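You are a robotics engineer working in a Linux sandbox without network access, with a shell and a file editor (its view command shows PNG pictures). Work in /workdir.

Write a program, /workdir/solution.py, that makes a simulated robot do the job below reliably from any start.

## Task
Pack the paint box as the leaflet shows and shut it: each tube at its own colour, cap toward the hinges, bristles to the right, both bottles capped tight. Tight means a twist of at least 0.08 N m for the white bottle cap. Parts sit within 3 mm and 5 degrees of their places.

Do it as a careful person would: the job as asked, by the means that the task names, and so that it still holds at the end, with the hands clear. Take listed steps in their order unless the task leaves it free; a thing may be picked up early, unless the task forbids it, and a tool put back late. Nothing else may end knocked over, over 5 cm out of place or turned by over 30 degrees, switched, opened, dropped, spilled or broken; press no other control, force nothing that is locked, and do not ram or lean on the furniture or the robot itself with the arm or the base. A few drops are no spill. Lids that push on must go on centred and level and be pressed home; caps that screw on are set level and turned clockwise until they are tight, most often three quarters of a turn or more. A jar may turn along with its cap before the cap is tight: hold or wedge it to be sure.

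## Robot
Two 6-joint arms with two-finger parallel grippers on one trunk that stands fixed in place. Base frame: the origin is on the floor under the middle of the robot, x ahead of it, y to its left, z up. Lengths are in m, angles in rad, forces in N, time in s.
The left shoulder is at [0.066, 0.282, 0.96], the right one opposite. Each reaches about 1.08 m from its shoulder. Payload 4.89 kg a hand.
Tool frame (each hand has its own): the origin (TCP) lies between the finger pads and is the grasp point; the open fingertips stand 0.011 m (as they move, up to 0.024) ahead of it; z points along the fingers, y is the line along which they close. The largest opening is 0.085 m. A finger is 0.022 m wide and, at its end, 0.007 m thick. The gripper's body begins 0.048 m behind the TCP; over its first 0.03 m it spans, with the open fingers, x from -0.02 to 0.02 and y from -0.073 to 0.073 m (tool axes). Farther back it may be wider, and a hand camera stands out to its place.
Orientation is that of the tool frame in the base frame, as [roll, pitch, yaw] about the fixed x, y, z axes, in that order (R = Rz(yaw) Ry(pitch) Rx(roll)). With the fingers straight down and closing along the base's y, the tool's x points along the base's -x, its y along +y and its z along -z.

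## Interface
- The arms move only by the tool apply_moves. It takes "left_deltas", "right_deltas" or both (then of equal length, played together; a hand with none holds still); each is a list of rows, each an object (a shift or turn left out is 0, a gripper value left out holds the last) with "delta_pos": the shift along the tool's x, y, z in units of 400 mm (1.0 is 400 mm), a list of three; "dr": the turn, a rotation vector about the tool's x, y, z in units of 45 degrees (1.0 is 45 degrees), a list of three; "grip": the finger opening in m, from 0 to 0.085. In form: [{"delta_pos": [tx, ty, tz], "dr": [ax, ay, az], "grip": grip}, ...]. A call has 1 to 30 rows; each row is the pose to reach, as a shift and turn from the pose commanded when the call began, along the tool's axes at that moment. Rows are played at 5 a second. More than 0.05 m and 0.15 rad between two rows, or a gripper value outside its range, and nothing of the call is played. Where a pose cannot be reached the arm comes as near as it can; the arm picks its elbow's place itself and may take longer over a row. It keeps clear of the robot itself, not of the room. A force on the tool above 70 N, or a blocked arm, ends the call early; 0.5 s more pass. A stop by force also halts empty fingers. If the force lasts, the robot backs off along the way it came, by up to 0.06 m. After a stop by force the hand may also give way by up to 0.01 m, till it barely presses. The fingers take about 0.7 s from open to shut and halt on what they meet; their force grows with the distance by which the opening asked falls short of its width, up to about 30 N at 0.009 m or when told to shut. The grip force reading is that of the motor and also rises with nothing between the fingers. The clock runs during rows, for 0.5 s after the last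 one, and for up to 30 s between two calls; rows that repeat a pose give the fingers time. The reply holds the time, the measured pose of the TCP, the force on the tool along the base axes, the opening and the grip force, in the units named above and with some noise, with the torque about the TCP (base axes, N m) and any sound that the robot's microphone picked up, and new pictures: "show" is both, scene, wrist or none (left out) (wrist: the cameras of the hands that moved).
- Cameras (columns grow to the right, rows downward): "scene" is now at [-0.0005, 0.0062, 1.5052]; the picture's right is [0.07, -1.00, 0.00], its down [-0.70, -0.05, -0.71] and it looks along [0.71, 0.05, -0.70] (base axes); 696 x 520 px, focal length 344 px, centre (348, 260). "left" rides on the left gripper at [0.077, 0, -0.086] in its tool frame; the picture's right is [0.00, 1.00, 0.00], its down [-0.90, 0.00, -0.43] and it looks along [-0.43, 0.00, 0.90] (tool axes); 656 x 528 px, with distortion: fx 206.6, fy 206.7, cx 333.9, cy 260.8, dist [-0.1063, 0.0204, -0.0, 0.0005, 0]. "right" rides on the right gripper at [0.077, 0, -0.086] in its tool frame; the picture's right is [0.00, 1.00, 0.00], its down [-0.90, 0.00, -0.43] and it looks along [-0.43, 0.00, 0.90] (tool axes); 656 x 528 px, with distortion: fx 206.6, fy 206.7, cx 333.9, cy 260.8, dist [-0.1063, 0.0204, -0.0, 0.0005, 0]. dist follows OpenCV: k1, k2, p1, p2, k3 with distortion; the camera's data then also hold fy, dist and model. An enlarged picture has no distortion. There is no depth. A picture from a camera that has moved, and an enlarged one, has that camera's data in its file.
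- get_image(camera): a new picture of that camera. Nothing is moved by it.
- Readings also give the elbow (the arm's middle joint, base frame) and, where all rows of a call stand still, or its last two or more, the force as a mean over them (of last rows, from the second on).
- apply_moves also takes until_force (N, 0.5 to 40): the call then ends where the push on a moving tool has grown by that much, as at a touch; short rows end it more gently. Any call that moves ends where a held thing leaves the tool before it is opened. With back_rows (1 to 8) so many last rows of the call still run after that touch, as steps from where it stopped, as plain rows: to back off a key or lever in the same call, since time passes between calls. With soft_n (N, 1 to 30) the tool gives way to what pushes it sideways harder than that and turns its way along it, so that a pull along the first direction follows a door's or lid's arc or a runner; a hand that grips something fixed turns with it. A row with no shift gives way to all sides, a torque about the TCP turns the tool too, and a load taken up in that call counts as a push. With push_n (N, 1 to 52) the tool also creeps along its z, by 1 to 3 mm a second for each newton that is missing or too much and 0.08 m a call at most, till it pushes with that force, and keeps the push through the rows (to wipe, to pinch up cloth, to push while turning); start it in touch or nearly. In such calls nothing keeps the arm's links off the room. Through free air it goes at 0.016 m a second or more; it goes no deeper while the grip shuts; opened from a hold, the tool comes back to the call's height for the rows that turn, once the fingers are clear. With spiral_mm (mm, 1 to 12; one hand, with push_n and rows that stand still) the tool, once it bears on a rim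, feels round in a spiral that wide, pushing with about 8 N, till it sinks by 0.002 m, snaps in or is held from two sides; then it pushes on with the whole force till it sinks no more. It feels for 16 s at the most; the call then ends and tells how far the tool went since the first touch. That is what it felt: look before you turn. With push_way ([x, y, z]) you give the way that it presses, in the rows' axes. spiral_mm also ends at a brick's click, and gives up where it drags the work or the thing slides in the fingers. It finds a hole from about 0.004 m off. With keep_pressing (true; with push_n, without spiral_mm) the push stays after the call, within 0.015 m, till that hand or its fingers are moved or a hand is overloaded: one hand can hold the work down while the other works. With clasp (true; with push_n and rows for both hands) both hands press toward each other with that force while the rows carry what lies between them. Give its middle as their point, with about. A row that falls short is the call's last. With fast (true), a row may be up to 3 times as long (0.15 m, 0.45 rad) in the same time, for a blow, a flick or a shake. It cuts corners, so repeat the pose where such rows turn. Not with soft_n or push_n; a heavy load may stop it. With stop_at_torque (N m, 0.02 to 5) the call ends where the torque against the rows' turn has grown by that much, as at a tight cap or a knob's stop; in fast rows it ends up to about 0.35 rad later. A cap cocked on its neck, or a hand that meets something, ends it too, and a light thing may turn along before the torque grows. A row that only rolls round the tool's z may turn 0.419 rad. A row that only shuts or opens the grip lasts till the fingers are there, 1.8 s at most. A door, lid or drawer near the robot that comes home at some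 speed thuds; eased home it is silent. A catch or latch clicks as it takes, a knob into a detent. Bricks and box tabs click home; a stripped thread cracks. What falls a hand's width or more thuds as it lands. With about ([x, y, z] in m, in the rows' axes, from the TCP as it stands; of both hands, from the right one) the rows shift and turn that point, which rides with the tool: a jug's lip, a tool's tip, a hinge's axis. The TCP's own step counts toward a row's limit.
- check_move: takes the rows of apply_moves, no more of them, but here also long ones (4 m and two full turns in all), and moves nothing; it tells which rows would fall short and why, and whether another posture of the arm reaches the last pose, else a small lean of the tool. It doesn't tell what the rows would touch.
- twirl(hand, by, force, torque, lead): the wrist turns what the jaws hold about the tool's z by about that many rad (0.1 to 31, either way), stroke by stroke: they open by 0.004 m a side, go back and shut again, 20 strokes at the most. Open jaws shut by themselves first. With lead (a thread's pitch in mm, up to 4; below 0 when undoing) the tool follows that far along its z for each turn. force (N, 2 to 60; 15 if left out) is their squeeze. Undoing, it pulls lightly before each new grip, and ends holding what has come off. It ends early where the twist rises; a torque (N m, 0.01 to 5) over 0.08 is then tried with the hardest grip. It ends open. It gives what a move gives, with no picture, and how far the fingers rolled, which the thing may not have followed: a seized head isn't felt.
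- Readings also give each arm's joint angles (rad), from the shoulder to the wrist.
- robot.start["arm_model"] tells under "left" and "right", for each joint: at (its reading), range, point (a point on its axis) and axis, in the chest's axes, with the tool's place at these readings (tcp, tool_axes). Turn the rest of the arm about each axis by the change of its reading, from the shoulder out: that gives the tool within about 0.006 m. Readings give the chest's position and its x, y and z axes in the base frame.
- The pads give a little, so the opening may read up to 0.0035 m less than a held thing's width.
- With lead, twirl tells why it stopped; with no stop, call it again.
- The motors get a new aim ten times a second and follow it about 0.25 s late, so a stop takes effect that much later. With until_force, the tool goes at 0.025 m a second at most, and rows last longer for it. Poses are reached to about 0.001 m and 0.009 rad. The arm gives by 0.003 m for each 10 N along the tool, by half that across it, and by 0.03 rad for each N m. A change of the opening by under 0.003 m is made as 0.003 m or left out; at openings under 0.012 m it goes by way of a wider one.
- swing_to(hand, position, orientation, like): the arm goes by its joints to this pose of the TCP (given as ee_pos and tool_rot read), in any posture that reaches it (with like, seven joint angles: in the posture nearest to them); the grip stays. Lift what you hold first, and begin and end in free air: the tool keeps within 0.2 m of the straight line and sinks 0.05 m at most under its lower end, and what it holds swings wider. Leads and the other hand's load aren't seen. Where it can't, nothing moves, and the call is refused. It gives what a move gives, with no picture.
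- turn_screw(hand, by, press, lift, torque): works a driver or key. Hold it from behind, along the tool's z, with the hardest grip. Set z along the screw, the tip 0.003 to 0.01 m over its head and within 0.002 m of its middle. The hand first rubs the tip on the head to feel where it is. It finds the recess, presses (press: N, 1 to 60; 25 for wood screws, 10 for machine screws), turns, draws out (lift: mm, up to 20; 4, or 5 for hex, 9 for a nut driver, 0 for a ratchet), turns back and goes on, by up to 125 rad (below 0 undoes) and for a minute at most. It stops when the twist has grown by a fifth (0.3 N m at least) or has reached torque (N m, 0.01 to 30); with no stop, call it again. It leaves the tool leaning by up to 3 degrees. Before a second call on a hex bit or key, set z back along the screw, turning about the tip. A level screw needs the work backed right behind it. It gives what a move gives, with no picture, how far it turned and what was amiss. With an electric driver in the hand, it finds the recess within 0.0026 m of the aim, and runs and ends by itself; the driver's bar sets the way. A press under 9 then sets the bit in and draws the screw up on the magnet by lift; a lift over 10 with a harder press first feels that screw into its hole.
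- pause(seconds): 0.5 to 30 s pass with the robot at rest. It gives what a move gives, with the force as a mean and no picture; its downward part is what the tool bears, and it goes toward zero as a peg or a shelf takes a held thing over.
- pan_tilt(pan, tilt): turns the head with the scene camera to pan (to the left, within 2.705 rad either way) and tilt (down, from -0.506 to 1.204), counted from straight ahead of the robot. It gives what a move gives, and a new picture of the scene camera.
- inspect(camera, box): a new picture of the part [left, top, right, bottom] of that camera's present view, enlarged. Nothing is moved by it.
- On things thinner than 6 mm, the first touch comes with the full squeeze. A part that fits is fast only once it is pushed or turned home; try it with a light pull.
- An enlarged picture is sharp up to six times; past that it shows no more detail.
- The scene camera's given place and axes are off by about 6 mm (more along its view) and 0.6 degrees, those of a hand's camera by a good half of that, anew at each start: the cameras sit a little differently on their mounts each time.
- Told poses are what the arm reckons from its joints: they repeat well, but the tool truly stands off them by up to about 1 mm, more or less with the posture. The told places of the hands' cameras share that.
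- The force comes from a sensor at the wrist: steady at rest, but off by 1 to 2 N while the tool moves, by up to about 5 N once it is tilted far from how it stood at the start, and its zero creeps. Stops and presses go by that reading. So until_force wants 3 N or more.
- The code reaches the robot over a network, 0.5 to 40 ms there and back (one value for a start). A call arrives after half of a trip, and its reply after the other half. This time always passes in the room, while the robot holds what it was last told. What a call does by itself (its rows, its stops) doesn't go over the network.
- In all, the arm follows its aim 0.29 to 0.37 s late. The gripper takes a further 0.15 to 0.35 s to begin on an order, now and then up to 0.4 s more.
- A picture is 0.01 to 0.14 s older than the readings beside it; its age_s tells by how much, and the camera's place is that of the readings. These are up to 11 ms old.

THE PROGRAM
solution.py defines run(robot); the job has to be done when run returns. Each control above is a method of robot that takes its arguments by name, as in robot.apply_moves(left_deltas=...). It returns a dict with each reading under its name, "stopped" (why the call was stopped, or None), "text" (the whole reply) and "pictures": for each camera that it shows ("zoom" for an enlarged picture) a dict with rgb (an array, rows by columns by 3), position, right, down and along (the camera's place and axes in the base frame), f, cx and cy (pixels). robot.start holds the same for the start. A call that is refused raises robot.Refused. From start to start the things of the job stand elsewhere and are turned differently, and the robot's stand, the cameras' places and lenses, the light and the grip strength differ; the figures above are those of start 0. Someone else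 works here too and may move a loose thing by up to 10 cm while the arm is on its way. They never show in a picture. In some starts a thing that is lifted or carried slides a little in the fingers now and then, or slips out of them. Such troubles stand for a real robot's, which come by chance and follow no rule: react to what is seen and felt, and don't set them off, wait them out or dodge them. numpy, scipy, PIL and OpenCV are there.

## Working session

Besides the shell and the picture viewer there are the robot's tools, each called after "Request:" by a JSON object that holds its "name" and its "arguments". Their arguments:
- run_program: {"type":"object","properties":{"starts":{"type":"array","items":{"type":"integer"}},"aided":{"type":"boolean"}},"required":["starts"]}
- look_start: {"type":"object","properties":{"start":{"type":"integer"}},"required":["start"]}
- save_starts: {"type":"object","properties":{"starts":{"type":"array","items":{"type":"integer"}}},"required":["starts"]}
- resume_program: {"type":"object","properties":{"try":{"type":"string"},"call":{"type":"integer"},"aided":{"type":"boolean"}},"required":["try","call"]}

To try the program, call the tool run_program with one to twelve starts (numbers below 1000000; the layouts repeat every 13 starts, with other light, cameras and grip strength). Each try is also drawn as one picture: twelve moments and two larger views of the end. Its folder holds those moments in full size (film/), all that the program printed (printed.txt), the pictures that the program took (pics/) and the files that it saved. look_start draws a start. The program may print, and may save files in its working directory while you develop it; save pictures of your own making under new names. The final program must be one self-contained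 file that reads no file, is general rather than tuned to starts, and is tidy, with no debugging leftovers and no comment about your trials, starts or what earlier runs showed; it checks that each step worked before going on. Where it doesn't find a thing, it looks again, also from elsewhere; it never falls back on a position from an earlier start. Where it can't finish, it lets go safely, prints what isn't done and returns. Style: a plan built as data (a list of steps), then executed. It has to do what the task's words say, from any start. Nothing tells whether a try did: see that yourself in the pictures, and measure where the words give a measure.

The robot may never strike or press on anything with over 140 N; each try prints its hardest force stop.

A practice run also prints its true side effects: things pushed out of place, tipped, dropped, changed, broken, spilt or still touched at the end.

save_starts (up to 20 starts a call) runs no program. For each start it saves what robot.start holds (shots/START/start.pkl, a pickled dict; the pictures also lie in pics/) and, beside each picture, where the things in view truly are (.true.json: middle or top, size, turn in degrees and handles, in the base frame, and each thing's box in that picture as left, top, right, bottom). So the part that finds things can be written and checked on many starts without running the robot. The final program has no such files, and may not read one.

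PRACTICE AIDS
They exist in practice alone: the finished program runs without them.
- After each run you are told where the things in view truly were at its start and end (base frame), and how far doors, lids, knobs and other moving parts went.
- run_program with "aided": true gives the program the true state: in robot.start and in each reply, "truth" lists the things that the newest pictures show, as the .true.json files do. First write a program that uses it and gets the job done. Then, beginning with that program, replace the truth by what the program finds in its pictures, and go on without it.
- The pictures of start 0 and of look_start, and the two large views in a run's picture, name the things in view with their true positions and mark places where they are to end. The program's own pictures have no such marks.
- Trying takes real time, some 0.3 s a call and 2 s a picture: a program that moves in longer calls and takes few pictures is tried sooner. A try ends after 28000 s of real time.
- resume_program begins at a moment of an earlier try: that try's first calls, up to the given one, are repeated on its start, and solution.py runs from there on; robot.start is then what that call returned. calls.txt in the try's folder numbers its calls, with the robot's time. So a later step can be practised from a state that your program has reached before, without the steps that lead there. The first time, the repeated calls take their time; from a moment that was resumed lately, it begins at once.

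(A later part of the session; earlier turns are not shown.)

```bash
cd /workdir; cat src/40_kin.py src/50_arm.py src/55_scene.py
```

```text
# ---------------------------------------------------------------------------------- the arms' reach

class Linkage:
    """An arm's joints for poses of its tool, with the elbow up and the wrist turned outward."""

    def __init__(self, model, chest):
        points, axes = np.array(model['point']), np.array(model['axis'])
        self.base, across = points[0] + chest, axes[1]

        def planar(v):
            return np.linalg.norm(v - across * (v @ across))

        self.upper, self.fore = planar(points[3] - points[1]), planar(points[4] - points[3])
        wrist = points[6] + axes[6] * ((points[5] - points[6]) @ axes[6])
        self.offset = (wrist - points[0]) @ across
        self.knuckle = planar(wrist - points[4])
        self.tool = np.linalg.norm(wrist - model['tcp'])

    def solve(self, T):
        """For one pose or many: the reach to spare (negative where a joint forbids it), the wrist's roll,
        and the line of the links from the elbow to the gripper."""
        x, y, z, tcp = (T[..., :3, column] for column in range(4))
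        wrist = tcp - self.tool * z
        flat = np.linalg.norm(wrist[..., :2] - self.base[:2], axis=-1)
        pan = np.arctan2(wrist[..., 1] - self.base[1], wrist[..., 0] - self.base[0])
        pan = pan - np.arcsin(self.offset / np.maximum(flat, 0.2))
        across = np.stack([-np.sin(pan), np.cos(pan), 0 * pan], axis=-1)
        outward = unit(np.cross(z, across))
        joint = wrist - self.offset * across - self.knuckle * outward
        length = np.linalg.norm(joint - self.base, axis=-1, keepdims=True)
        way = (joint - self.base) / length
        along = np.clip((self.upper ** 2 - self.fore ** 2 + length ** 2) / (2 * length), 0, self.upper)
        elbow = self.base + way * along + np.cross(way, across) * np.sqrt(self.upper ** 2 - along ** 2)
        roll = np.arctan2(np.sum(outward * y, axis=-1), -np.sum(outward * x, axis=-1))
        allowed = (flat > 0.3) & (np.abs(roll) < 2.88) & (np.abs(np.sum(z * across, axis=-1)) < 0.93)
        housing = joint + self.offset * across
        links = np.stack([elbow - 0.025 * across, joint - 0.025 * across, housing, housing - 0.02 * outward, wrist, tcp - 0.2 * z], axis=-2)
        return np.where(allowed, self.upper + self.fore - length[..., 0], -1.0), roll, links


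# ---------------------------------------------------------------------------------- moving an arm

class Trouble(Exception):
    """A step did not go as it should."""


class Rig:
    """The robot with its newest readings."""

    def __init__(self, robot):
        self.robot, self.state, self.lenses = robot, dict(robot.start), robot.start['pictures']
        self.arms = self.left, self.right = Arm(self, 'left'), Arm(self, 'right')
        self.left.other, self.right.other = self.right, self.left

    def call(self, control, **arguments):
        try:
            reply = getattr(self.robot, control)(**arguments)
        except self.robot.Refused as refusal:
            raise Trouble(f'{control} was refused: {refusal}') from refusal
        self.state.update(reply)
        return reply


class Arm:
    def __init__(self, rig, name):
        self.rig, self.name = rig, name
        self.linkage = Linkage(rig.state['arm_model'][name], np.array(rig.state['chest position']))
        self.aim, self.mount = self.pose, MOUNT
        self.other = self.grey = self.held = self.in_hand = self.held_width = None
        self.mishaps = 0

    def read(self, what):
        return np.array(self.rig.state[f'{self.name}_{what}'])

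    @property
    def pose(self):
        return pose(self.read('ee_pos'), Rotation.from_euler('xyz', self.read('tool_rot')).as_matrix())

    @property
    def width(self):
        return float(self.read('gripper_width'))

    @property
    def squeeze(self):
        return float(self.read('gripper_force'))

    def hand(self):
        return hand_shape(round(self.width / MM)), self.pose

    def spare(self, T):
        return self.linkage.solve(T)[0]

    def between(self, A, B, step=0.045, swing=0.135):
        """Poses from A to B, round the way that the wrist's range allows."""
        (yaw_a, lean_a), (yaw_b, lean_b) = yaw_and_lean(A), yaw_and_lean(B)
        change = (yaw_b - yaw_a + np.pi) % (2 * np.pi) - np.pi
        rolls = self.linkage.solve(np.array([A, B]))[1]
        change += 2 * np.pi * np.round((rolls[0] - rolls[1] - change) / (2 * np.pi))
        angle = np.hypot(change, np.linalg.norm(lean_b - lean_a)) * (1 + 0.3 * np.linalg.norm([lean_a, lean_b], axis=1).max())
        count = int(np.ceil(max(gap(A, B)[0] / step, angle / swing, 1)))
        return [tool_pose(A[:3, 3] + (B[:3, 3] - A[:3, 3]) * part, yaw_a + change * part, lean_a + (lean_b - lean_a) * part)
                for part in np.arange(1, count + 1) / count]

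    def path(self, *poses, **limits):
        return [T for A, B in zip((self.aim,) + poses, poses) for T in self.between(A, B, **limits) + [B]]

    def rows(self, poses, grip=None):
        rows = []
        for T in poses:
            six = six_of(inv(self.aim) @ T)
            rows.append({'delta_pos': (six[:3] / 0.4).tolist(), 'dr': (six[3:] / (45 * DEG)).tolist()})
            if grip is not None:
                rows[-1]['grip'] = float(np.clip(grip, 0, OPEN))
        return rows

    def play(self, poses, grip=None, **options):
        """Run through poses; returns why the arm stopped early, or None."""
        poses = list(poses)
        while poses:
            count = next((i for i, T in enumerate(poses[:30]) if gap(self.aim, T)[1] > 2.9), 30)
            part, poses = poses[:count], poses[count:]
            reply = self.rig.call('apply_moves', **{self.name + '_deltas': self.rows(part, grip)}, **options)
            if reply['stopped'] or gap(part[-1], self.pose)[0] > 0.012:
                self.aim = self.pose
                return reply['stopped'] or 'fell short'
            self.aim = part[-1]
        return None

    def move(self, *poses, grip=None, **options):
        """Go through poses in free air and come to rest."""
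        stopped = self.play(self.path(*poses), grip, **options)
        if stopped:
            raise Trouble(f'the {self.name} arm was stopped: {stopped}')

    def steer(self, T, within=0.25 * MM):
        """Go to a pose close by and correct for the joints' friction."""
        self.move(T)
        for _ in range(3):
            off, askew = gap(self.pose, T)
            if max(off, 0.1 * askew) < within:
                break
            self.move(self.aim @ inv(self.pose) @ T)
        self.aim = T

    def feel(self, T, force=4, step=0.005):
        """Go slowly to a pose, or until something is touched; tells how far short of it the tool is."""
        way = unit((T - self.aim)[:3, 3])
        self.play(self.path(T, step=step), until_force=force)
        return (T - self.pose)[:3, 3] @ way

    def press(self, T, force):
        """Shift sideways to over or under a pose, while pushing straight down."""
        level = pose((*T[:2, 3], self.aim[2, 3]), T[:3, :3])
        rows = self.rows(self.path(level, step=max(MM, gap(self.aim, level)[0] / 24)) + [level] * 2)
        self.rig.call('apply_moves', **{self.name + '_deltas': rows}, push_n=force, push_way=(-UP @ self.aim[:3, :3]).tolist())
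        self.aim = pose((*T[:2, 3], self.pose[2, 3]), T[:3, :3])

    def jaws(self, opening):
        self.play([self.aim] * 2, opening)

    def twirl(self, **settings):
        reply = self.rig.call('twirl', hand=self.name, **settings)
        self.aim = self.pose
        return reply

    def look(self, points, margin=0.01):
        """An enlarged picture that holds these points."""
        local = apply(inv(self.pose @ self.mount), points)
        flat = np.vstack([(local[:, :2] + side * margin) / np.maximum(local[:, 2:], 0.03) for side in (-1, 1)])
        flat[:, 1] = np.minimum(flat[:, 1], 0.62)
        lens, square = self.rig.lenses[self.name], np.sum(flat ** 2, axis=1, keepdims=True)
        size = np.array(lens['rgb'].shape[1::-1])
        pixels = flat * (1 + lens['dist'][0] * square + lens['dist'][1] * square ** 2) * lens['f'] + (lens['cx'], lens['cy'])
        low, high = np.clip([pixels.min(0), pixels.max(0)], 0, size)
        half = np.clip(np.max((high - low) / size), 1 / 6, 1) * size / 2
        middle = np.clip((low + high) / 2, half, size - half)
        box = np.round(np.r_[middle - half, middle + half]).astype(int).tolist()
        picture, tool = self.rig.call('inspect', camera=self.name, box=box)['pictures']['zoom'], self.pose
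        view = View(picture, tool @ self.mount, [(finger_screen(round(self.width / MM)), tool), self.other.hand()], self.grey)
        view.tool, view.opening = tool, round(self.width / MM, 1)
        return view


# ---------------------------------------------------------------------------------- what is where

# How far a pose may be off, along and about three axes, before it is fitted to pictures.
ANYHOW = [6 * MM, 6 * MM, 6 * MM, 15 * DEG, 15 * DEG, 10 * DEG]
RESTING = [3 * MM, 3 * MM, 1.5 * MM, 2 * DEG, 2 * DEG, 5 * DEG]
LYING = [3 * MM, 3 * MM, 0.25 * MM, 0.05 * DEG, 0.05 * DEG, 5 * DEG]
FLAT = [3 * MM, 3 * MM, 1 * MM, 0.03 * DEG, 0.03 * DEG, 1 * DEG]
GRIPPED = [1 * MM, 1 * MM, 0.25 * MM, 0.3 * DEG, 0.1 * DEG, 0.3 * DEG]
SLID = [8 * MM, 1 * MM, 8 * MM, 0.5 * DEG, 15 * DEG, 0.5 * DEG]
HINGED = [0.05 * MM, 0.05 * MM, 0.05 * MM, 10 * DEG, 0.01 * DEG, 0.01 * DEG]
SEEN = 0.36


class Part:
    def __init__(self, kind, paint='paint'):
        self.kind, self.shape, self.paint = kind, kind.shape, paint
        self.pose, self.last_seen, self.searches, self.tried = None, None, 0, []
        self.name = kind.name if paint == 'paint' else f'{paint} {kind.name}'

    def corners(self, T=None):
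        return apply(self.pose if T is None else T, self.shape.corners)

    def failures(self, tool):
        """How often a try at this part with about this pose of the tool has gone wrong."""
        return sum(np.all(np.less(gap(tool, T), (0.008, 8 * DEG))) for T in self.tried)

    def lose(self):
        self.pose, self.last_seen = None, self.pose


class Scene:
    """The poses of the bench, the box and the parts, as last seen."""

    def __init__(self):
        self.bench = self.box = None
        self.lid, self.mirages = 95 * DEG, []
        self.tubes = {paint: Part(TUBE, paint) for paint in PAINTS}
        self.bottles, self.caps, self.brushes = ([Part(kind) for _ in range(count)]
                                                 for kind, count in ((BOTTLE, 2), (CAP, 2), (BRUSH, 3)))
        self.bar, self.divider, self.dipper = Part(BAR), Part(DIVIDER), Part(DIPPER)
        self.parts = [*self.tubes.values(), *self.bottles, *self.brushes, *self.caps, self.bar, self.divider, self.dipper]

    def case(self, box=None):
        box = self.box if box is None else box
        return [(BOX.shape, box), (LID, box @ hinged(self.lid))]

    def loose(self, *but):
        return [(part.shape, part.pose) for part in self.parts if part.pose is not None and part not in but]

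    def things(self, *but):
        return [(BENCH, self.bench)] + self.case() + self.loose(*but)

    def within(self, frame, places, half, middle=(0, 0)):
        """Which places lie over a rectangle of a frame."""
        return np.all(np.abs((places[..., :2] - frame[:2, 3]) @ frame[:2, :2] - middle) < half, axis=-1)

    def in_box(self, T):
        return self.within(self.box, T[:3, 3], (0.16, 0.102)) and T[2, 3] < MAT_TOP + 0.065

    def move_box(self, box):
        """The box is now here, and so is what lies in it."""
        for part in self.parts:
            if part.pose is not None and self.in_box(part.pose):
                part.pose = box @ inv(self.box) @ part.pose
        self.box = box

    def find_bench(self, views):
        views = [view.among(self.case()) for view in views]
        found = Chart(views, *TABLE_CORNERS, 5 * MM).search(MAT, TABLE_TOP, 3)
        mats = [fit(views, MAT.shape, T @ turn('z', np.pi * (T[1, 0] > 0)), FLAT, 10 * MM) for _, T in found]
        mats = [T for T in mats if grade(views, MAT.shape, T) > SEEN]
        if not mats:
            raise Trouble('the mat is not in sight')
        self.bench = levelled(max(mats, key=lambda T: grade(views, MAT.shape, T)), MAT_TOP)

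    def find_box(self, views):
        found = Chart(views, *TABLE_CORNERS, 5 * MM).search(BOX, MAT_TOP, 3)
        if not found:
            raise Trouble('the box is not in sight')
        boxes = [fit(views, BOX.shape, T, FLAT, 8 * MM) for _, T in found]
        self.move_box(levelled(max(boxes, key=lambda T: grade(views, BOX.shape, T)), MAT_TOP))

    def refit_box(self, views):
        """Follow the box by a small shift; tells whether it was still there."""
        def fitted(T):
            T = fit(views, BOX.shape, T, FLAT, 3 * MM)
            return support(views, BOX.shape, T), T

        views, level = [view.among(self.case()[1:] + self.loose()) for view in views], levelled(self.box, MAT_TOP)
        mark, box = fitted(level)
        if mark < 0.55:
            mark, box = max((mark, box), fitted(likeliest(views, BOX.shape, level, level, BOX_SPANS)), key=lambda pair: pair[0])
        if mark > 0.4:
            self.move_box(box)
        return mark > 0.4

    def refit_lid(self, views):
        lid = fit(views, LID, self.box @ hinged(self.lid), HINGED, 8 * MM, self.box[:3, :3])
        self.lid = -six_of(inv(self.box) @ lid)[3]

    def squared(self, kind, T):
        """The pose of a round thing or a brush, spun about its axis so that its y lies level or along the bench."""
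        if kind is BRUSH:
            return T @ turn('x', np.arctan2(-T[2, 1], T[2, 2]))
        if not kind.round:
            return T
        y = np.cross(UP, T[:3, 2]) if np.hypot(*T[:2, 2]) > 0.1 else np.cross(T[:3, 2], self.bench[:3, 0])
        return pose(T[:3, 3], np.stack([np.cross(unit(y), T[:3, 2]), unit(y), T[:3, 2]], axis=1))

    def laid(self, kind, T):
        """The pose nearest to T at which a thing lies flat, and on the mat or the table if it is close to one."""
        T = self.squared(kind, T)
        resting, twin = max(((lie, twin) for lie, _ in kind.lies for twin in kind.twins),
                            key=lambda pair: pair[0][2, :3] @ (T @ pair[1])[2, :3])
        foot = T @ twin @ inv(resting)
        height = min((MAT_TOP, TABLE_TOP), key=lambda level: abs(level - foot[2, 3]))
        height = height if abs(height - foot[2, 3]) < 4 * MM else foot[2, 3]
        flat = levelled(foot, height) @ resting
        return pose((*T[:2, 3], flat[2, 3]), flat[:3, :3])

    def grade(self, views, part, T, known=()):
        return grade(views, part.shape, T, part.paint, known)

    def clear_views(self, views, part):
        return [view.among(self.case() + self.loose(part) + [(FIXTURES, self.bench)]) for view in views]

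    def nearby(self, views, part, T, doubt):
        """The pose of a part that is within a few mm of T."""
        T = likeliest(views, part.shape, T, pose(T[:3, 3]), [8 * MM, 8 * MM, 0, 0, 0, 5 * DEG * (not part.kind.round)])
        return fit(views, part.shape, T, doubt, 1.5 * MM)

    def settled(self, views, part, T):
        """The grade and pose of a part that is about at T. It lies flat unless the views speak against that."""
        def best_fit(T):
            fits = [self.nearby(views, part, self.laid(part.kind, T), LYING), fit(views, part.shape, T, ANYHOW, 4 * MM),
                    fit(views, part.shape, self.nearby(views, part, T, RESTING), ANYHOW, 2 * MM)]
            return fits[np.argmax([self.grade(views, part, U) * trust for U, trust in zip(fits, (1, 0.86, 0.86))])]

        views = self.clear_views(views, part)
        T = best_fit(T)
        if part.kind is DIPPER or part.kind is CAP and not self.in_box(T):
            T = max((T, best_fit(T @ OVERTURNED)), key=lambda U: explained(views, part.shape, U))
        return self.grade(views, part, T), self.squared(part.kind, T)

    def chart(self, views, low, high, *but):
        """A map of a piece of the table, without what is known to be there already."""
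        chart = Chart(views, low, high, 2 * MM)
        chart.blank_out(self.case() + self.loose(*but) + [(BACKDROP, self.bench)])
        return chart

    def candidates(self, chart, part, count=1):
        """Where things like this part seem to lie on the table, with their grades, the best first."""
        def on_mat(places):
            return self.within(self.bench, places, (0.445, 0.175))

        def on_table(places):
            return self.within(self.bench, places, (0.59, 0.35), (0, 0.095)) & ~self.within(self.bench, places, (0.42, 0.15))

        levels = [(MAT_TOP, on_mat), (TABLE_TOP, on_table)] + [(MAT_TOP + 0.012, on_mat)] * (part.kind is BRUSH)
        found = [pair for height, allowed in levels for pair in chart.search(part.kind, height, count + 10, allowed)]
        found = sorted(found, key=lambda pair: -pair[0])[:2 * count + 14]
        return self.borne_out(chart.views, part, found + [(1.0, self.bench @ STAND)] * (part.kind is DIVIDER), RESTING)

    def best_way_round(self, views, part, T):
        """A round thing on its side looks much the same after a quarter turn; this tells which way it lies."""
        ways = [pose(T[:3, 3], turn('z', quarters * np.pi / 2)[:3, :3] @ T[:3, :3]) for quarters in range(4 if abs(T[2, 2]) < 0.5 else 1)]
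        return max((self.nearby(views, part, way, LYING) for way in ways), key=lambda U: support(views, part.shape, U))

    def borne_out(self, views, part, found, doubt):
        """Fit and grade the poses that a search has found, and leave out those at which other things are."""
        views, graded, kept = self.clear_views(views, part), [], []
        others = self.case() + self.loose(part) + [(FIXTURES, self.bench), (MAT.shape, self.bench)]
        known = [outlines(view, others) for view in views]
        for score, T in found:
            T = self.best_way_round(views, part, T) if part.kind.round else T
            T = fit(views, part.shape, T, doubt, 3 * MM)
            flat = self.laid(part.kind, T)
            T = flat if abs(flat[2, 3] - T[2, 3]) < 2 * MM and flat[2, :3] @ self.squared(part.kind, T)[2, :3] > np.cos(4 * DEG) else T
            trust = score ** 0.2 * (1 if self.within(self.bench, T[:3, 3], (0.445, 0.175)) else 0.8)
            trust *= 0.6 ** sum(kind is part.kind and gap(T, U)[0] < 0.015 for kind, U in self.mirages)
            trust *= 0.8 if part.kind.round and T[2, 2] < 0.5 else 1
            if any(room(part.shape, shift(z=up) @ T, self.things(part)[1:], 0, -2.5 * MM) > -2.5 * MM for up in (0, 2 * MM)):
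                graded.append((self.grade(views, part, T, known), trust, self.squared(part.kind, T)))
        for mark, _, T in sorted(graded, key=lambda entry: -entry[0] * entry[1]):
            if room(part.shape, T, [(part.shape, U) for _, U in kept]) > 1 * MM:
                kept.append((mark, T))
        return kept

    def find_near(self, views, part, place):
        """Find a part that has fallen or been moved, on the table or on any level of the box."""
        chart = Chart(views, place[:2] - 0.14 - part.kind.radius, place[:2] + 0.14 + part.kind.radius, 2 * MM)
        chart.blank_out([(BACKDROP, self.bench)])
        found = [pair for height in MAT_TOP + np.array([-12, 0, 6, 12, 18, 26, 34]) * MM
                 for pair in chart.search(part.kind, height, 6)]
        known = [other.pose for other in self.parts if other.kind is part.kind and other.pose is not None]
        found = [(score, T) for score, T in found if all(gap(T, U)[0] > 0.008 for U in known)]
        graded = self.borne_out(views, part, sorted(found, key=lambda pair: -pair[0])[:30], ANYHOW)
        part.pose = next((T for mark, T in graded if mark > SEEN), None)

    def find_parts(self, views):
        """Find all parts whose places are not known, the plainest kinds first."""
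        chart = self.chart(views, *TABLE_CORNERS)
        for kind in (TUBE, BOTTLE, BRUSH, CAP, BAR, DIVIDER, DIPPER):
            missing = [part for part in self.parts if part.kind is kind and part.pose is None]
            if not missing:
                continue
            poses = [T for mark, T in self.candidates(chart, Part(kind), len(missing))[:len(missing)] if mark > 0.2]
            if kind is TUBE and poses:
                paints = name_paints([self.paint_of(views, T) for T in poses], [part.paint for part in missing])
                missing = [self.tubes[paint] for paint in paints]
            for part, T in zip(missing, poses):
                part.pose = T
            chart.blank_out([(kind.shape, T) for T in poses] + [(REST, self.bench)] * (kind is BRUSH))

    def paint_of(self, views, T):
        seen, names = map(np.concatenate, zip(*[surface_tints(view.among(self.case()), TUBE.shape, T) for view in views]))
        return np.median(seen[names == 'paint'], axis=0)
```

```bash
cd /workdir; cat src/60_plan.py src/70_skills.py
```

```text
# ---------------------------------------------------------------------------------- choosing grips and ways

HOVER = 0.045
REGRASP = 6.0
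PARKING = {'left': tool_pose((0.50, 0.30, 1.06), -35 * DEG, (-14 * DEG, -20 * DEG)),
           'right': tool_pose((0.48, -0.38, 1.06), 50 * DEG, (19 * DEG, -16 * DEG))}


class Station:
    """A pose at which a part is taken up, put down, or passed from hand to hand in the air."""

    def __init__(self, T, cost=0.0, final=False, airborne=False, most_lean=62 * DEG):
        self.pose, self.cost, self.final, self.airborne, self.most_lean = T, cost, final, airborne, most_lean


class Hold:
    """An arm that has a part by a grip at a station, with the opening at which its fingers come and go."""

    def __init__(self, arm, grip, station, tool, opening, cost):
        self.arm, self.grip, self.station, self.tool, self.opening, self.cost = arm, grip, station, tool, opening, cost
        self.part_pose = tool @ inv(grip.pose)

    def backed(self, distance=HOVER):
        """The tool drawn back from the part, as nearly upward as its fingers allow."""
        y = self.tool[:3, 1]
        away = -self.tool[:3, 2] if self.station.airborne else unit(UP - y * y[2])
        return shift(*away * distance) @ self.tool


def links_line(arm, tool):
    joints = arm.linkage.solve(tool)[2]
    return np.vstack([np.linspace(a, b, count) for a, b, count in zip(joints, joints[1:], (14, 5, 2, 5, 2))])


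def links_room(arm, tool, things, other_tool):
    """The room round the forearm and wrist, to the bench, the box and the other arm."""
    line = links_line(arm, tool)
    apart = np.linalg.norm(line[:, None] - links_line(arm.other, other_tool), axis=2).min()
    return min([apart - 0.07] + [shape.clearance(apply(inv(T), line), 0.08) for shape, T in things[:3]]) - 0.05


def hand_room(tool, opening, things, limit=0.02):
    return room(hand_shape(round(opening / MM * 2) / 2), tool, things, limit)


class Route:
    """The search for the cheapest chain of holds that brings a part to one of its goals."""

    def __init__(self, scene, arms, part, goals=()):
        self.scene, self.arms, self.part, self.goals = scene, arms, part, list(goals)
        self.things, self.grips = scene.things(part), list(part.kind.grips)
        self.holder = next((arm for arm in arms if arm.held is part), None)
        if self.holder:
            self.grips.append(Grip(inv(self.holder.in_hand), self.holder.held_width, 0.0))
        self.rough, self.hold = functools.lru_cache(None)(self.rough), functools.lru_cache(None)(self.hold)

    def rough(self, station):
        """All tool poses for a station, by twin and grip, and what they cost each arm by reach and lean alone."""
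        tools = station.pose @ np.array(self.part.kind.twins)[:, None] @ np.array([grip.pose for grip in self.grips])
        lean = np.arccos(np.clip(-tools[..., 2, 2], -1, 1))
        cost = (lean / (40 * DEG)) ** 2 + 0.3 * (1 + tools[..., 0, 0]) + [grip.cost for grip in self.grips]
        spare = np.array([np.min([arm.spare(T) for T in (tools, shift(z=HOVER) @ tools)], axis=0)
                          for arm in self.arms])
        cost = cost + np.maximum(0, 1.2 - spare / 0.04) ** 2
        return tools, np.where((spare > 0.008) & (lean < station.most_lean), cost, np.inf)

    def hold(self, station, arm, grip, taking):
        """The best hold at a station that keeps clear of everything, or None."""
        tools, costs = self.rough(station)
        width = self.grips[grip].width
        for twin in np.argsort(costs[arm, :, grip])[:np.isfinite(costs[arm, :, grip]).sum()]:
            tool = tools[twin, grip]
            if links_room(self.arms[arm], tool, self.things, PARKING[self.arms[arm].other.name]) < 0.004:
                continue
            for play, cost in ((12, 0.0), (7, 0.4), (4, 1.0), (2.8, 2.0)) if taking else ((6, 0.0), (2.8, 0.2)):
                opening = min(width + play * MM, OPEN)
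                left = hand_room(tool, opening, self.things, 3 * MM)
                cost += costs[arm, twin, grip] + max(0, 1 - left / (2.5 * MM)) + 2 * self.part.failures(tool)
                hold = Hold(self.arms[arm], self.grips[grip], station, tool, opening, cost)
                if left > 0.3 * MM and hand_room(hold.backed(), opening, self.things, 3 * MM) > 1 * MM:
                    return hold
        return None

    def free_spots(self, avoid=()):
        """Level places with room round them, for each way that the part can lie and face."""
        kind, bench = self.part.kind, self.scene.bench
        spots = [(x, y, 0 if abs(y) < 0.16 else TABLE_TOP - MAT_TOP) for x in np.arange(-0.36, 0.4, 0.06)
                 for y in (-0.215, -0.125, -0.06, 0.02)]
        others = self.things[1:] + [(FIXTURES, bench)] + list(avoid)
        middle = (self.part.pose[:3, 3] + self.goals[0].pose[:3, 3]) / 2 if self.goals else self.part.pose[:3, 3]
        wish = np.r_[0.68, middle[1]]
        spots.sort(key=lambda spot: np.linalg.norm(apply(bench, spot)[:2] - wish) + 0.03 * (spot[2] < 0))
        for resting, fold in kind.lies:
            rolls, size = 4.0 * (kind.round and fold == 1), np.ptp(apply(resting, kind.shape.corners), axis=0)
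            if size[:2].min() < 0.4 * size[2]:
                continue
            for yaw in np.arange(0, 360 / fold, 45) if fold else [0]:
                poses = (bench @ shift(*spot) @ turn('z', yaw * DEG) @ resting for spot in spots)
                free = (T for T in poses if self.level_under(T) and room(kind.shape, T, others, 0.024) > 0.022)
                yield from (Station(T, REGRASP + rolls + 0.1 * rank) for rank, T in enumerate(itertools.islice(free, 0, 5, 2)))

    def level_under(self, T):
        """Whether the part lies wholly on the mat or wholly on the table."""
        corners, scene = apply(T, self.part.shape.corners), self.scene
        if corners[:, 2].min() > MAT_TOP - 4 * MM:
            return scene.within(scene.bench, corners, (0.42, 0.152)).all()
        return scene.within(scene.bench, corners, (0.58, 0.25)).all() and not scene.within(scene.bench, corners, (0.432, 0.162)).any()

    def drag(self):
        """A way to draw the part with shut fingertips to where it has more room: an arm, its pose and the shift."""
        part, scene = self.part, self.scene
        others = self.things[1:] + [(FIXTURES, scene.bench), (BACKDROP, scene.bench)]
        if part.corners()[:, 2].min() < MAT_TOP - 4 * MM:
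            others.append((MAT.shape, scene.bench))
        # A brush would roll from under the fingers, except at its flat ferrule.
        top = np.r_[apply(part.pose, (0.045 * (part.kind is BRUSH), 0, 0))[:2], part.corners()[:, 2].max()]
        now, steps = room(part.shape, part.pose, others), []
        for step in np.vstack([ring(2, 0, length, sides=12) for length in (0.02, 0.03, 0.06, 0.09)]) @ scene.box[:3, :3].T:
            rooms = [room(part.shape, shift(*step * share) @ part.pose, others, 0.03) for share in (0.1, 0.3, 0.6, 1)]
            if min(rooms) > min(now - 0.5 * MM, 2 * MM) and self.level_under(shift(*step) @ part.pose):
                steps.append((rooms[-1] - 0.15 * np.linalg.norm(step) - 0.4 * max(0.0, top[0] + step[0] - 0.9), step))
        leans = [np.zeros(2)] + [lean[:2] for size in (20, 40, 55) for lean in ring(2, 0, size * DEG, sides=8)]
        for (_, step), lean in itertools.product(sorted(steps, key=lambda pair: -pair[0])[:6], leans):
            for ahead, yaw, arm in itertools.product((-2,) if lean.any() else (-3, 0, 3, 5.5, 8), range(0, 360, 45), self.arms):
                tool = tool_pose((0, 0, 0), heading(scene.box) + yaw * DEG, lean)
                corners = apply(tool, hand_shape(0).corners)
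                lowest = corners[corners[:, 2] < corners[:, 2].min() + 0.5 * MM].mean(0)
                tool = shift(*top + unit(step) * ahead * MM - lowest) @ tool
                if all(arm.spare(T) > 0.012 and links_room(arm, T, self.things, PARKING[arm.other.name]) > 0.004
                       and hand_room(T, 0, self.things, 3 * MM) > 1 * MM for T in (tool, shift(*step) @ tool, shift(z=HOVER) @ tool)):
                    return arm, tool, step
        return None

    def passing_places(self):
        between = self.scene.bench @ shift(0, -0.19, 0.21)
        for (resting, _), yaw, tilt in itertools.product(self.part.kind.lies, range(0, 360, 90), (-45, 45)):
            T = between @ turn('y', tilt * DEG) @ turn('z', yaw * DEG) @ pose(axes=resting[:3, :3])
            yield Station(T, 1.5 * REGRASP, airborne=True)

    def apart(self, giving, taking):
        """Whether two hands can have the part at once."""
        return (giving.arm is not taking.arm and links_room(giving.arm, giving.tool, [], taking.tool) > 0.01
                and all(hand_room(giving.tool, giving.opening, [(hand_shape(round(taking.opening / MM)), T)]) > 0.01
                        for T in (taking.tool, taking.backed())))

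    def search(self, stations):
        """A* over holds. Clearances are worked out only for the links that come to the front of the queue."""
        to_goal = np.min([self.rough(goal)[1].min(1) + goal.cost for goal in self.goals], axis=0)
        rest = np.minimum(to_goal, REGRASP + 1)
        queue, order, done = [], itertools.count(), set()

        def offer(spent, guess, chain, link):
            heapq.heappush(queue, (spent + guess, next(order), spent, chain, link))

        def take(spent, chain, station):
            costs = self.rough(station)[1].min(1)[:, :len(self.part.kind.grips)]
            for arm, grip in np.argwhere(np.isfinite(costs)).tolist():
                offer(spent, costs[arm, grip] + rest[arm, grip], chain, (station, arm, grip, True))

        def bring(spent, chain, arm, grip):
            for station in stations:
                cost = self.rough(station)[1][arm, :, grip].min() + station.cost
                if np.isfinite(cost):
                    offer(spent, cost + (not station.final), chain, (station, arm, grip, False))

        if self.holder:
            bring(0.0, [], self.arms.index(self.holder), len(self.grips) - 1)
        else:
            take(0.0, [], Station(self.part.pose))
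        while queue and self.hold.cache_info().misses < 2500:
            _, _, spent, chain, link = heapq.heappop(queue)
            station, arm, grip, taking = link
            key = (arm, grip) if taking else (station, arm, grip) if station.airborne else station
            hold = None if key in done else self.hold(*link)
            if hold is None:
                continue
            if not chain or chain[-1] is not hold:
                if taking and station.airborne and not self.apart(chain[-1], hold):
                    continue
                spent += hold.cost + station.cost * (not taking)
                offer(spent, rest[arm, grip] if taking else not station.final, chain + [hold], link)
            elif station.final:
                return chain
            else:
                done.add(key)
                bring(spent, chain, arm, grip) if taking else take(spent, chain, station)
        return None

    def to_free_spot(self):
        self.goals = [Station(shift(z=drop) @ spot.pose, spot.cost + 500 * drop, final=True)
                      for spot in self.free_spots() for drop in (0, 4 * MM, 12 * MM)]
        return self.search(self.goals) if self.goals else None

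    def holds(self):
        """The chain of holds, straight to a goal if that can be done, else by way of other stations."""
        return self.goals and (self.search(self.goals) or self.search([*self.goals, *self.free_spots(), *self.passing_places()]))


def clear_way(arm, goal, things, opening):
    """Poses that lead the hand and its load round everything to a goal."""
    def left(T):
        load = room(arm.held.shape, T @ arm.in_hand, things) if arm.held else 1.0
        return min(load, hand_room(T, opening, things), links_room(arm, T, things, arm.other.aim) + 0.008)

    def stood_off(T, height, back):
        toward = unit(arm.linkage.base[:2] - T[:2, 3])
        return shift(*toward * back, max(0.0, height - T[2, 3])) @ T

    start = arm.aim
    wanted = min(0.012, left(start) - 1 * MM, left(goal) - 1 * MM)
    top = max(start[2, 3], goal[2, 3])
    ways = [[]] + [[stood_off(start, height, a), stood_off(goal, height, b)] for height in (top, 0.87, 0.93, 1.0, 1.07)
                   if height >= top for a, b in itertools.product((0.0, 0.08, 0.2), repeat=2)]
    ways.sort(key=lambda way: np.linalg.norm(np.diff([T[:3, 3] for T in (start, *way, goal)], axis=0), axis=1).sum())
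    for way in ways:
        poses = arm.path(*way, goal, step=0.02, swing=0.15)
        if arm.spare(np.array(poses)).min() > min(0.004, arm.spare(start) - 1 * MM) and all(left(T) > wanted for T in poses):
            return [*way, goal]
    raise Trouble(f'no clear way for the {arm.name} arm')


# ---------------------------------------------------------------------------------- looking

# Rounds of places from which the left and the right hand look over the table: x, y, z and lean in degrees.
LOOKOUTS = [(((0.82, 0.33, 1.06, 10), (0.78, 0.10, 1.06, 10)), ((0.78, -0.12, 1.06, 10), (0.82, -0.38, 1.06, 10))),
            (((0.62, 0.33, 1.03, 0), (0.58, 0.08, 1.03, 0)), ((0.58, -0.10, 1.03, 0), (0.62, -0.38, 1.03, 0))),
            (((0.93, 0.38, 1.06, 15), (0.90, 0.12, 1.08, 15)), ((0.90, -0.14, 1.08, 15), (0.93, -0.42, 1.06, 15)))]


class Watcher:
    """The robot at the bench: it moves its hands about and keeps track of where things are."""

    def __init__(self, robot):
        self.rig, self.scene = Rig(robot), Scene()

    def way(self, arm, goal, opening=None):
        if self.scene.bench is None:
            return [shift(z=max(0.0, goal[2, 3] - arm.aim[2, 3])) @ arm.aim, goal]
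        return clear_way(arm, goal, self.scene.things(arm.held) + [arm.other.hand()], max(arm.width, opening or 0))

    def go(self, arm, goal, opening=None):
        arm.move(*self.way(arm, goal, opening), grip=opening)
        if arm.held:
            arm.held.pose = arm.pose @ arm.in_hand

    def park(self, arm):
        if max(gap(arm.aim, PARKING[arm.name])) > 0.02:
            self.go(arm, PARKING[arm.name], None if arm.held else arm.width)
        if not arm.held and arm.width < OPEN - 5 * MM:
            arm.jaws(OPEN)

    def travel(self, arm, goal, opening=None):
        """Bring a hand to a pose by a clear way, after getting the other one out of the way if it is empty."""
        if not arm.other.held:
            self.park(arm.other)
        self.go(arm, goal, opening)

    def reachable(self, arm, poses, opening):
        """Those of the poses at which a hand has room, with the other one parked."""
        things = self.scene.things() if self.scene.bench is not None else []
        return [T for T in poses if arm.spare(T) > 0.006 and hand_room(T, opening, things) > 0.008
                and links_room(arm, T, things, PARKING[arm.other.name]) > 0.006]

    def overview(self, arm, lookouts):
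        """Pictures of this arm's half of the table."""
        views = []
        places = [tool_pose((x, y, z), lean=(0, -lean * DEG)) for x, y, z, lean in lookouts[self.rig.arms.index(arm)]]
        for T in self.reachable(arm, places, OPEN):
            self.travel(arm, T, OPEN)
            x, y = T[:2, 3]
            views.append(arm.look(np.array([(x - 0.22, y - 0.25, MAT_TOP), (x - 0.22, y + 0.25, MAT_TOP), (x + 0.32, y, MAT_TOP)])))
        return views

    def survey(self):
        """Find the bench, the box and the parts, and how each camera shows grey and sits on its hand."""
        scene, sights = self.scene, []
        for arm in self.rig.arms:
            views = self.overview(arm, LOOKOUTS[0])
            arm.grey = grey_of(views)
            for view in views:
                view.grey = arm.grey
            pads = arm.look(apply(arm.pose, pad_shape(round(arm.width / MM, 1)).corners), 0.006)
            pads.screens = []
            sights.append((arm, views, pads))
        everything = [view for _, views, _ in sights for view in views]
        scene.find_box(everything)
        for arm, views, pads in sights:
            arm.mount = calibrate(views, pads, scene.box)
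        scene.find_bench(everything)
        if not scene.refit_box(everything):
            raise Trouble('the box is not clearly seen')
        scene.refit_lid(everything)
        if abs(heading(inv(scene.bench) @ scene.box)) > 90 * DEG:
            everything += [view for arm in self.rig.arms[::-1] for view in self.overview(arm, LOOKOUTS[1])]
        scene.find_parts(everything)

    def look_round(self, lookouts=LOOKOUTS[0]):
        """Look over the whole table again for the box and for the parts that are missing."""
        for arm in self.rig.arms:
            if arm.held:
                self.park(arm)
        views = [view for arm in self.rig.arms if not arm.held for view in self.overview(arm, lookouts)]
        if not self.scene.refit_box(views):
            self.scene.find_box(views)
        self.scene.find_parts(views)

    def look_about(self, place):
        """Pictures of a piece of the table from up to three sides."""
        arm = max(self.rig.arms, key=lambda arm: arm.spare(tool_pose((*place[:2], 0.9))))
        foot, views = np.r_[np.clip(place[0], 0.6, 1.05), place[1], MAT_TOP], []
        for yaw in (-55, 0, 55):
            poses = [pose(foot) @ turn('z', yaw * DEG) @ tool_pose((-back, 0, height), lean=(0, -back * 2))
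                     for height in (0.15, 0.2, 0.29) for back in (0, 0.05, 0.12)]
            for T in self.reachable(arm, poses, OPEN)[:1]:
                self.travel(arm, T, OPEN)
                views.append(arm.look(foot + ring(2, 0, 0.15, sides=8)))
        return views

    def look_for(self, part):
        """Seek a part close round where it was last, and then all over the table, each time from elsewhere."""
        if part.last_seen is not None and part.searches % 3 == 0:
            views = self.look_about(part.last_seen[:3, 3])
            if views:
                self.scene.refit_box(views)
                self.scene.find_near(views, part, part.last_seen[:3, 3])
        if part.pose is None:
            self.scene.mirages += [(part.kind, part.last_seen)] * (part.last_seen is not None)
            self.look_round(LOOKOUTS[part.searches % 3])
        part.searches += 1

    def sight(self, arm, part, hover, opening):
        """Look at a part from beside a hover pose and from that pose; it is lost unless it is about where it was."""
        views = []
        aside = [shift(z=up) @ hover @ shift(y=side) for up, far in ((0.02, 0.06), (0.05, 0.06), (0.06, 0.02), (0, 0.03))
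                 for side in sorted((far, -far), key=lambda side: gap(arm.aim, hover @ shift(y=side))[0])]
        for T in self.reachable(arm, aside, opening)[:1] + [hover]:
            self.travel(arm, T, opening)
            views.append(arm.look(part.corners(), 0.012))
        if self.scene.in_box(part.pose):
            self.scene.refit_box(views)
        mark, T = self.scene.settled(views, part, part.pose)
        if mark < SEEN:
            part.lose()
            raise Trouble(f'the {part.name} is not where it was')
        part.pose, part.searches = T, 0

    def side_view(self, arm, target):
        """The other hand's picture of a load over its target, with that camera's place set right by the box."""
        scene = self.scene
        view = arm.other.look(np.vstack([arm.held.corners(), apply(scene.box, BOX.shape.corners)]))
        seen = fit([view.among(scene.case()[1:] + scene.loose())], BOX.shape, scene.box, FLAT, 5 * MM)
        view.camera = shift(*(target - seen @ inv(scene.box) @ target)[:3, 3]) @ view.camera
        return view

    def check_load(self, arm, views):
        """Find from pictures how a part now sits in the fingers."""
        part, pads = arm.held, arm.pose @ shift(z=tip_ahead(arm.width) - 4 * MM)
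        views = self.scene.clear_views(views, part)

        def best_of(T, spans, doubt):
            T = likeliest(views, part.shape, T, pads, spans)
            T = likeliest(views, part.shape, T, pads, np.divide(spans, 6))
            T = fit(views, part.shape, T, doubt, 1.5 * MM, pads[:3, :3])
            return support(views, part.shape, T), T

        kept = best_of(part.pose, [2 * MM, 0, 0, 0, 0, 0], GRIPPED)
        others = [best_of(part.pose, [9 * MM, 0, 9 * MM, 0, 18 * DEG, 0], SLID)]
        if max(kept[0], others[0][0]) < 1.25 * SEEN:
            others.append(best_of(part.pose, [20 * MM, 0, 14 * MM, 0, 60 * DEG, 0], SLID))
        if part.kind is BAR:
            others += [best_of(kept[1] @ shift(x * MM), [4 * MM, 0, 0, 0, 0, 0], GRIPPED) for x in (-24, -16, -8, 8, 16, 24)]
        slid = max(others, key=lambda pair: pair[0])
        mark, T = kept if kept[0] > 0.88 * slid[0] else slid
        if mark < SEEN:
            raise Trouble(f'the {part.name} is not seen in the fingers')
        part.pose, arm.in_hand = T, inv(arm.pose) @ T
```

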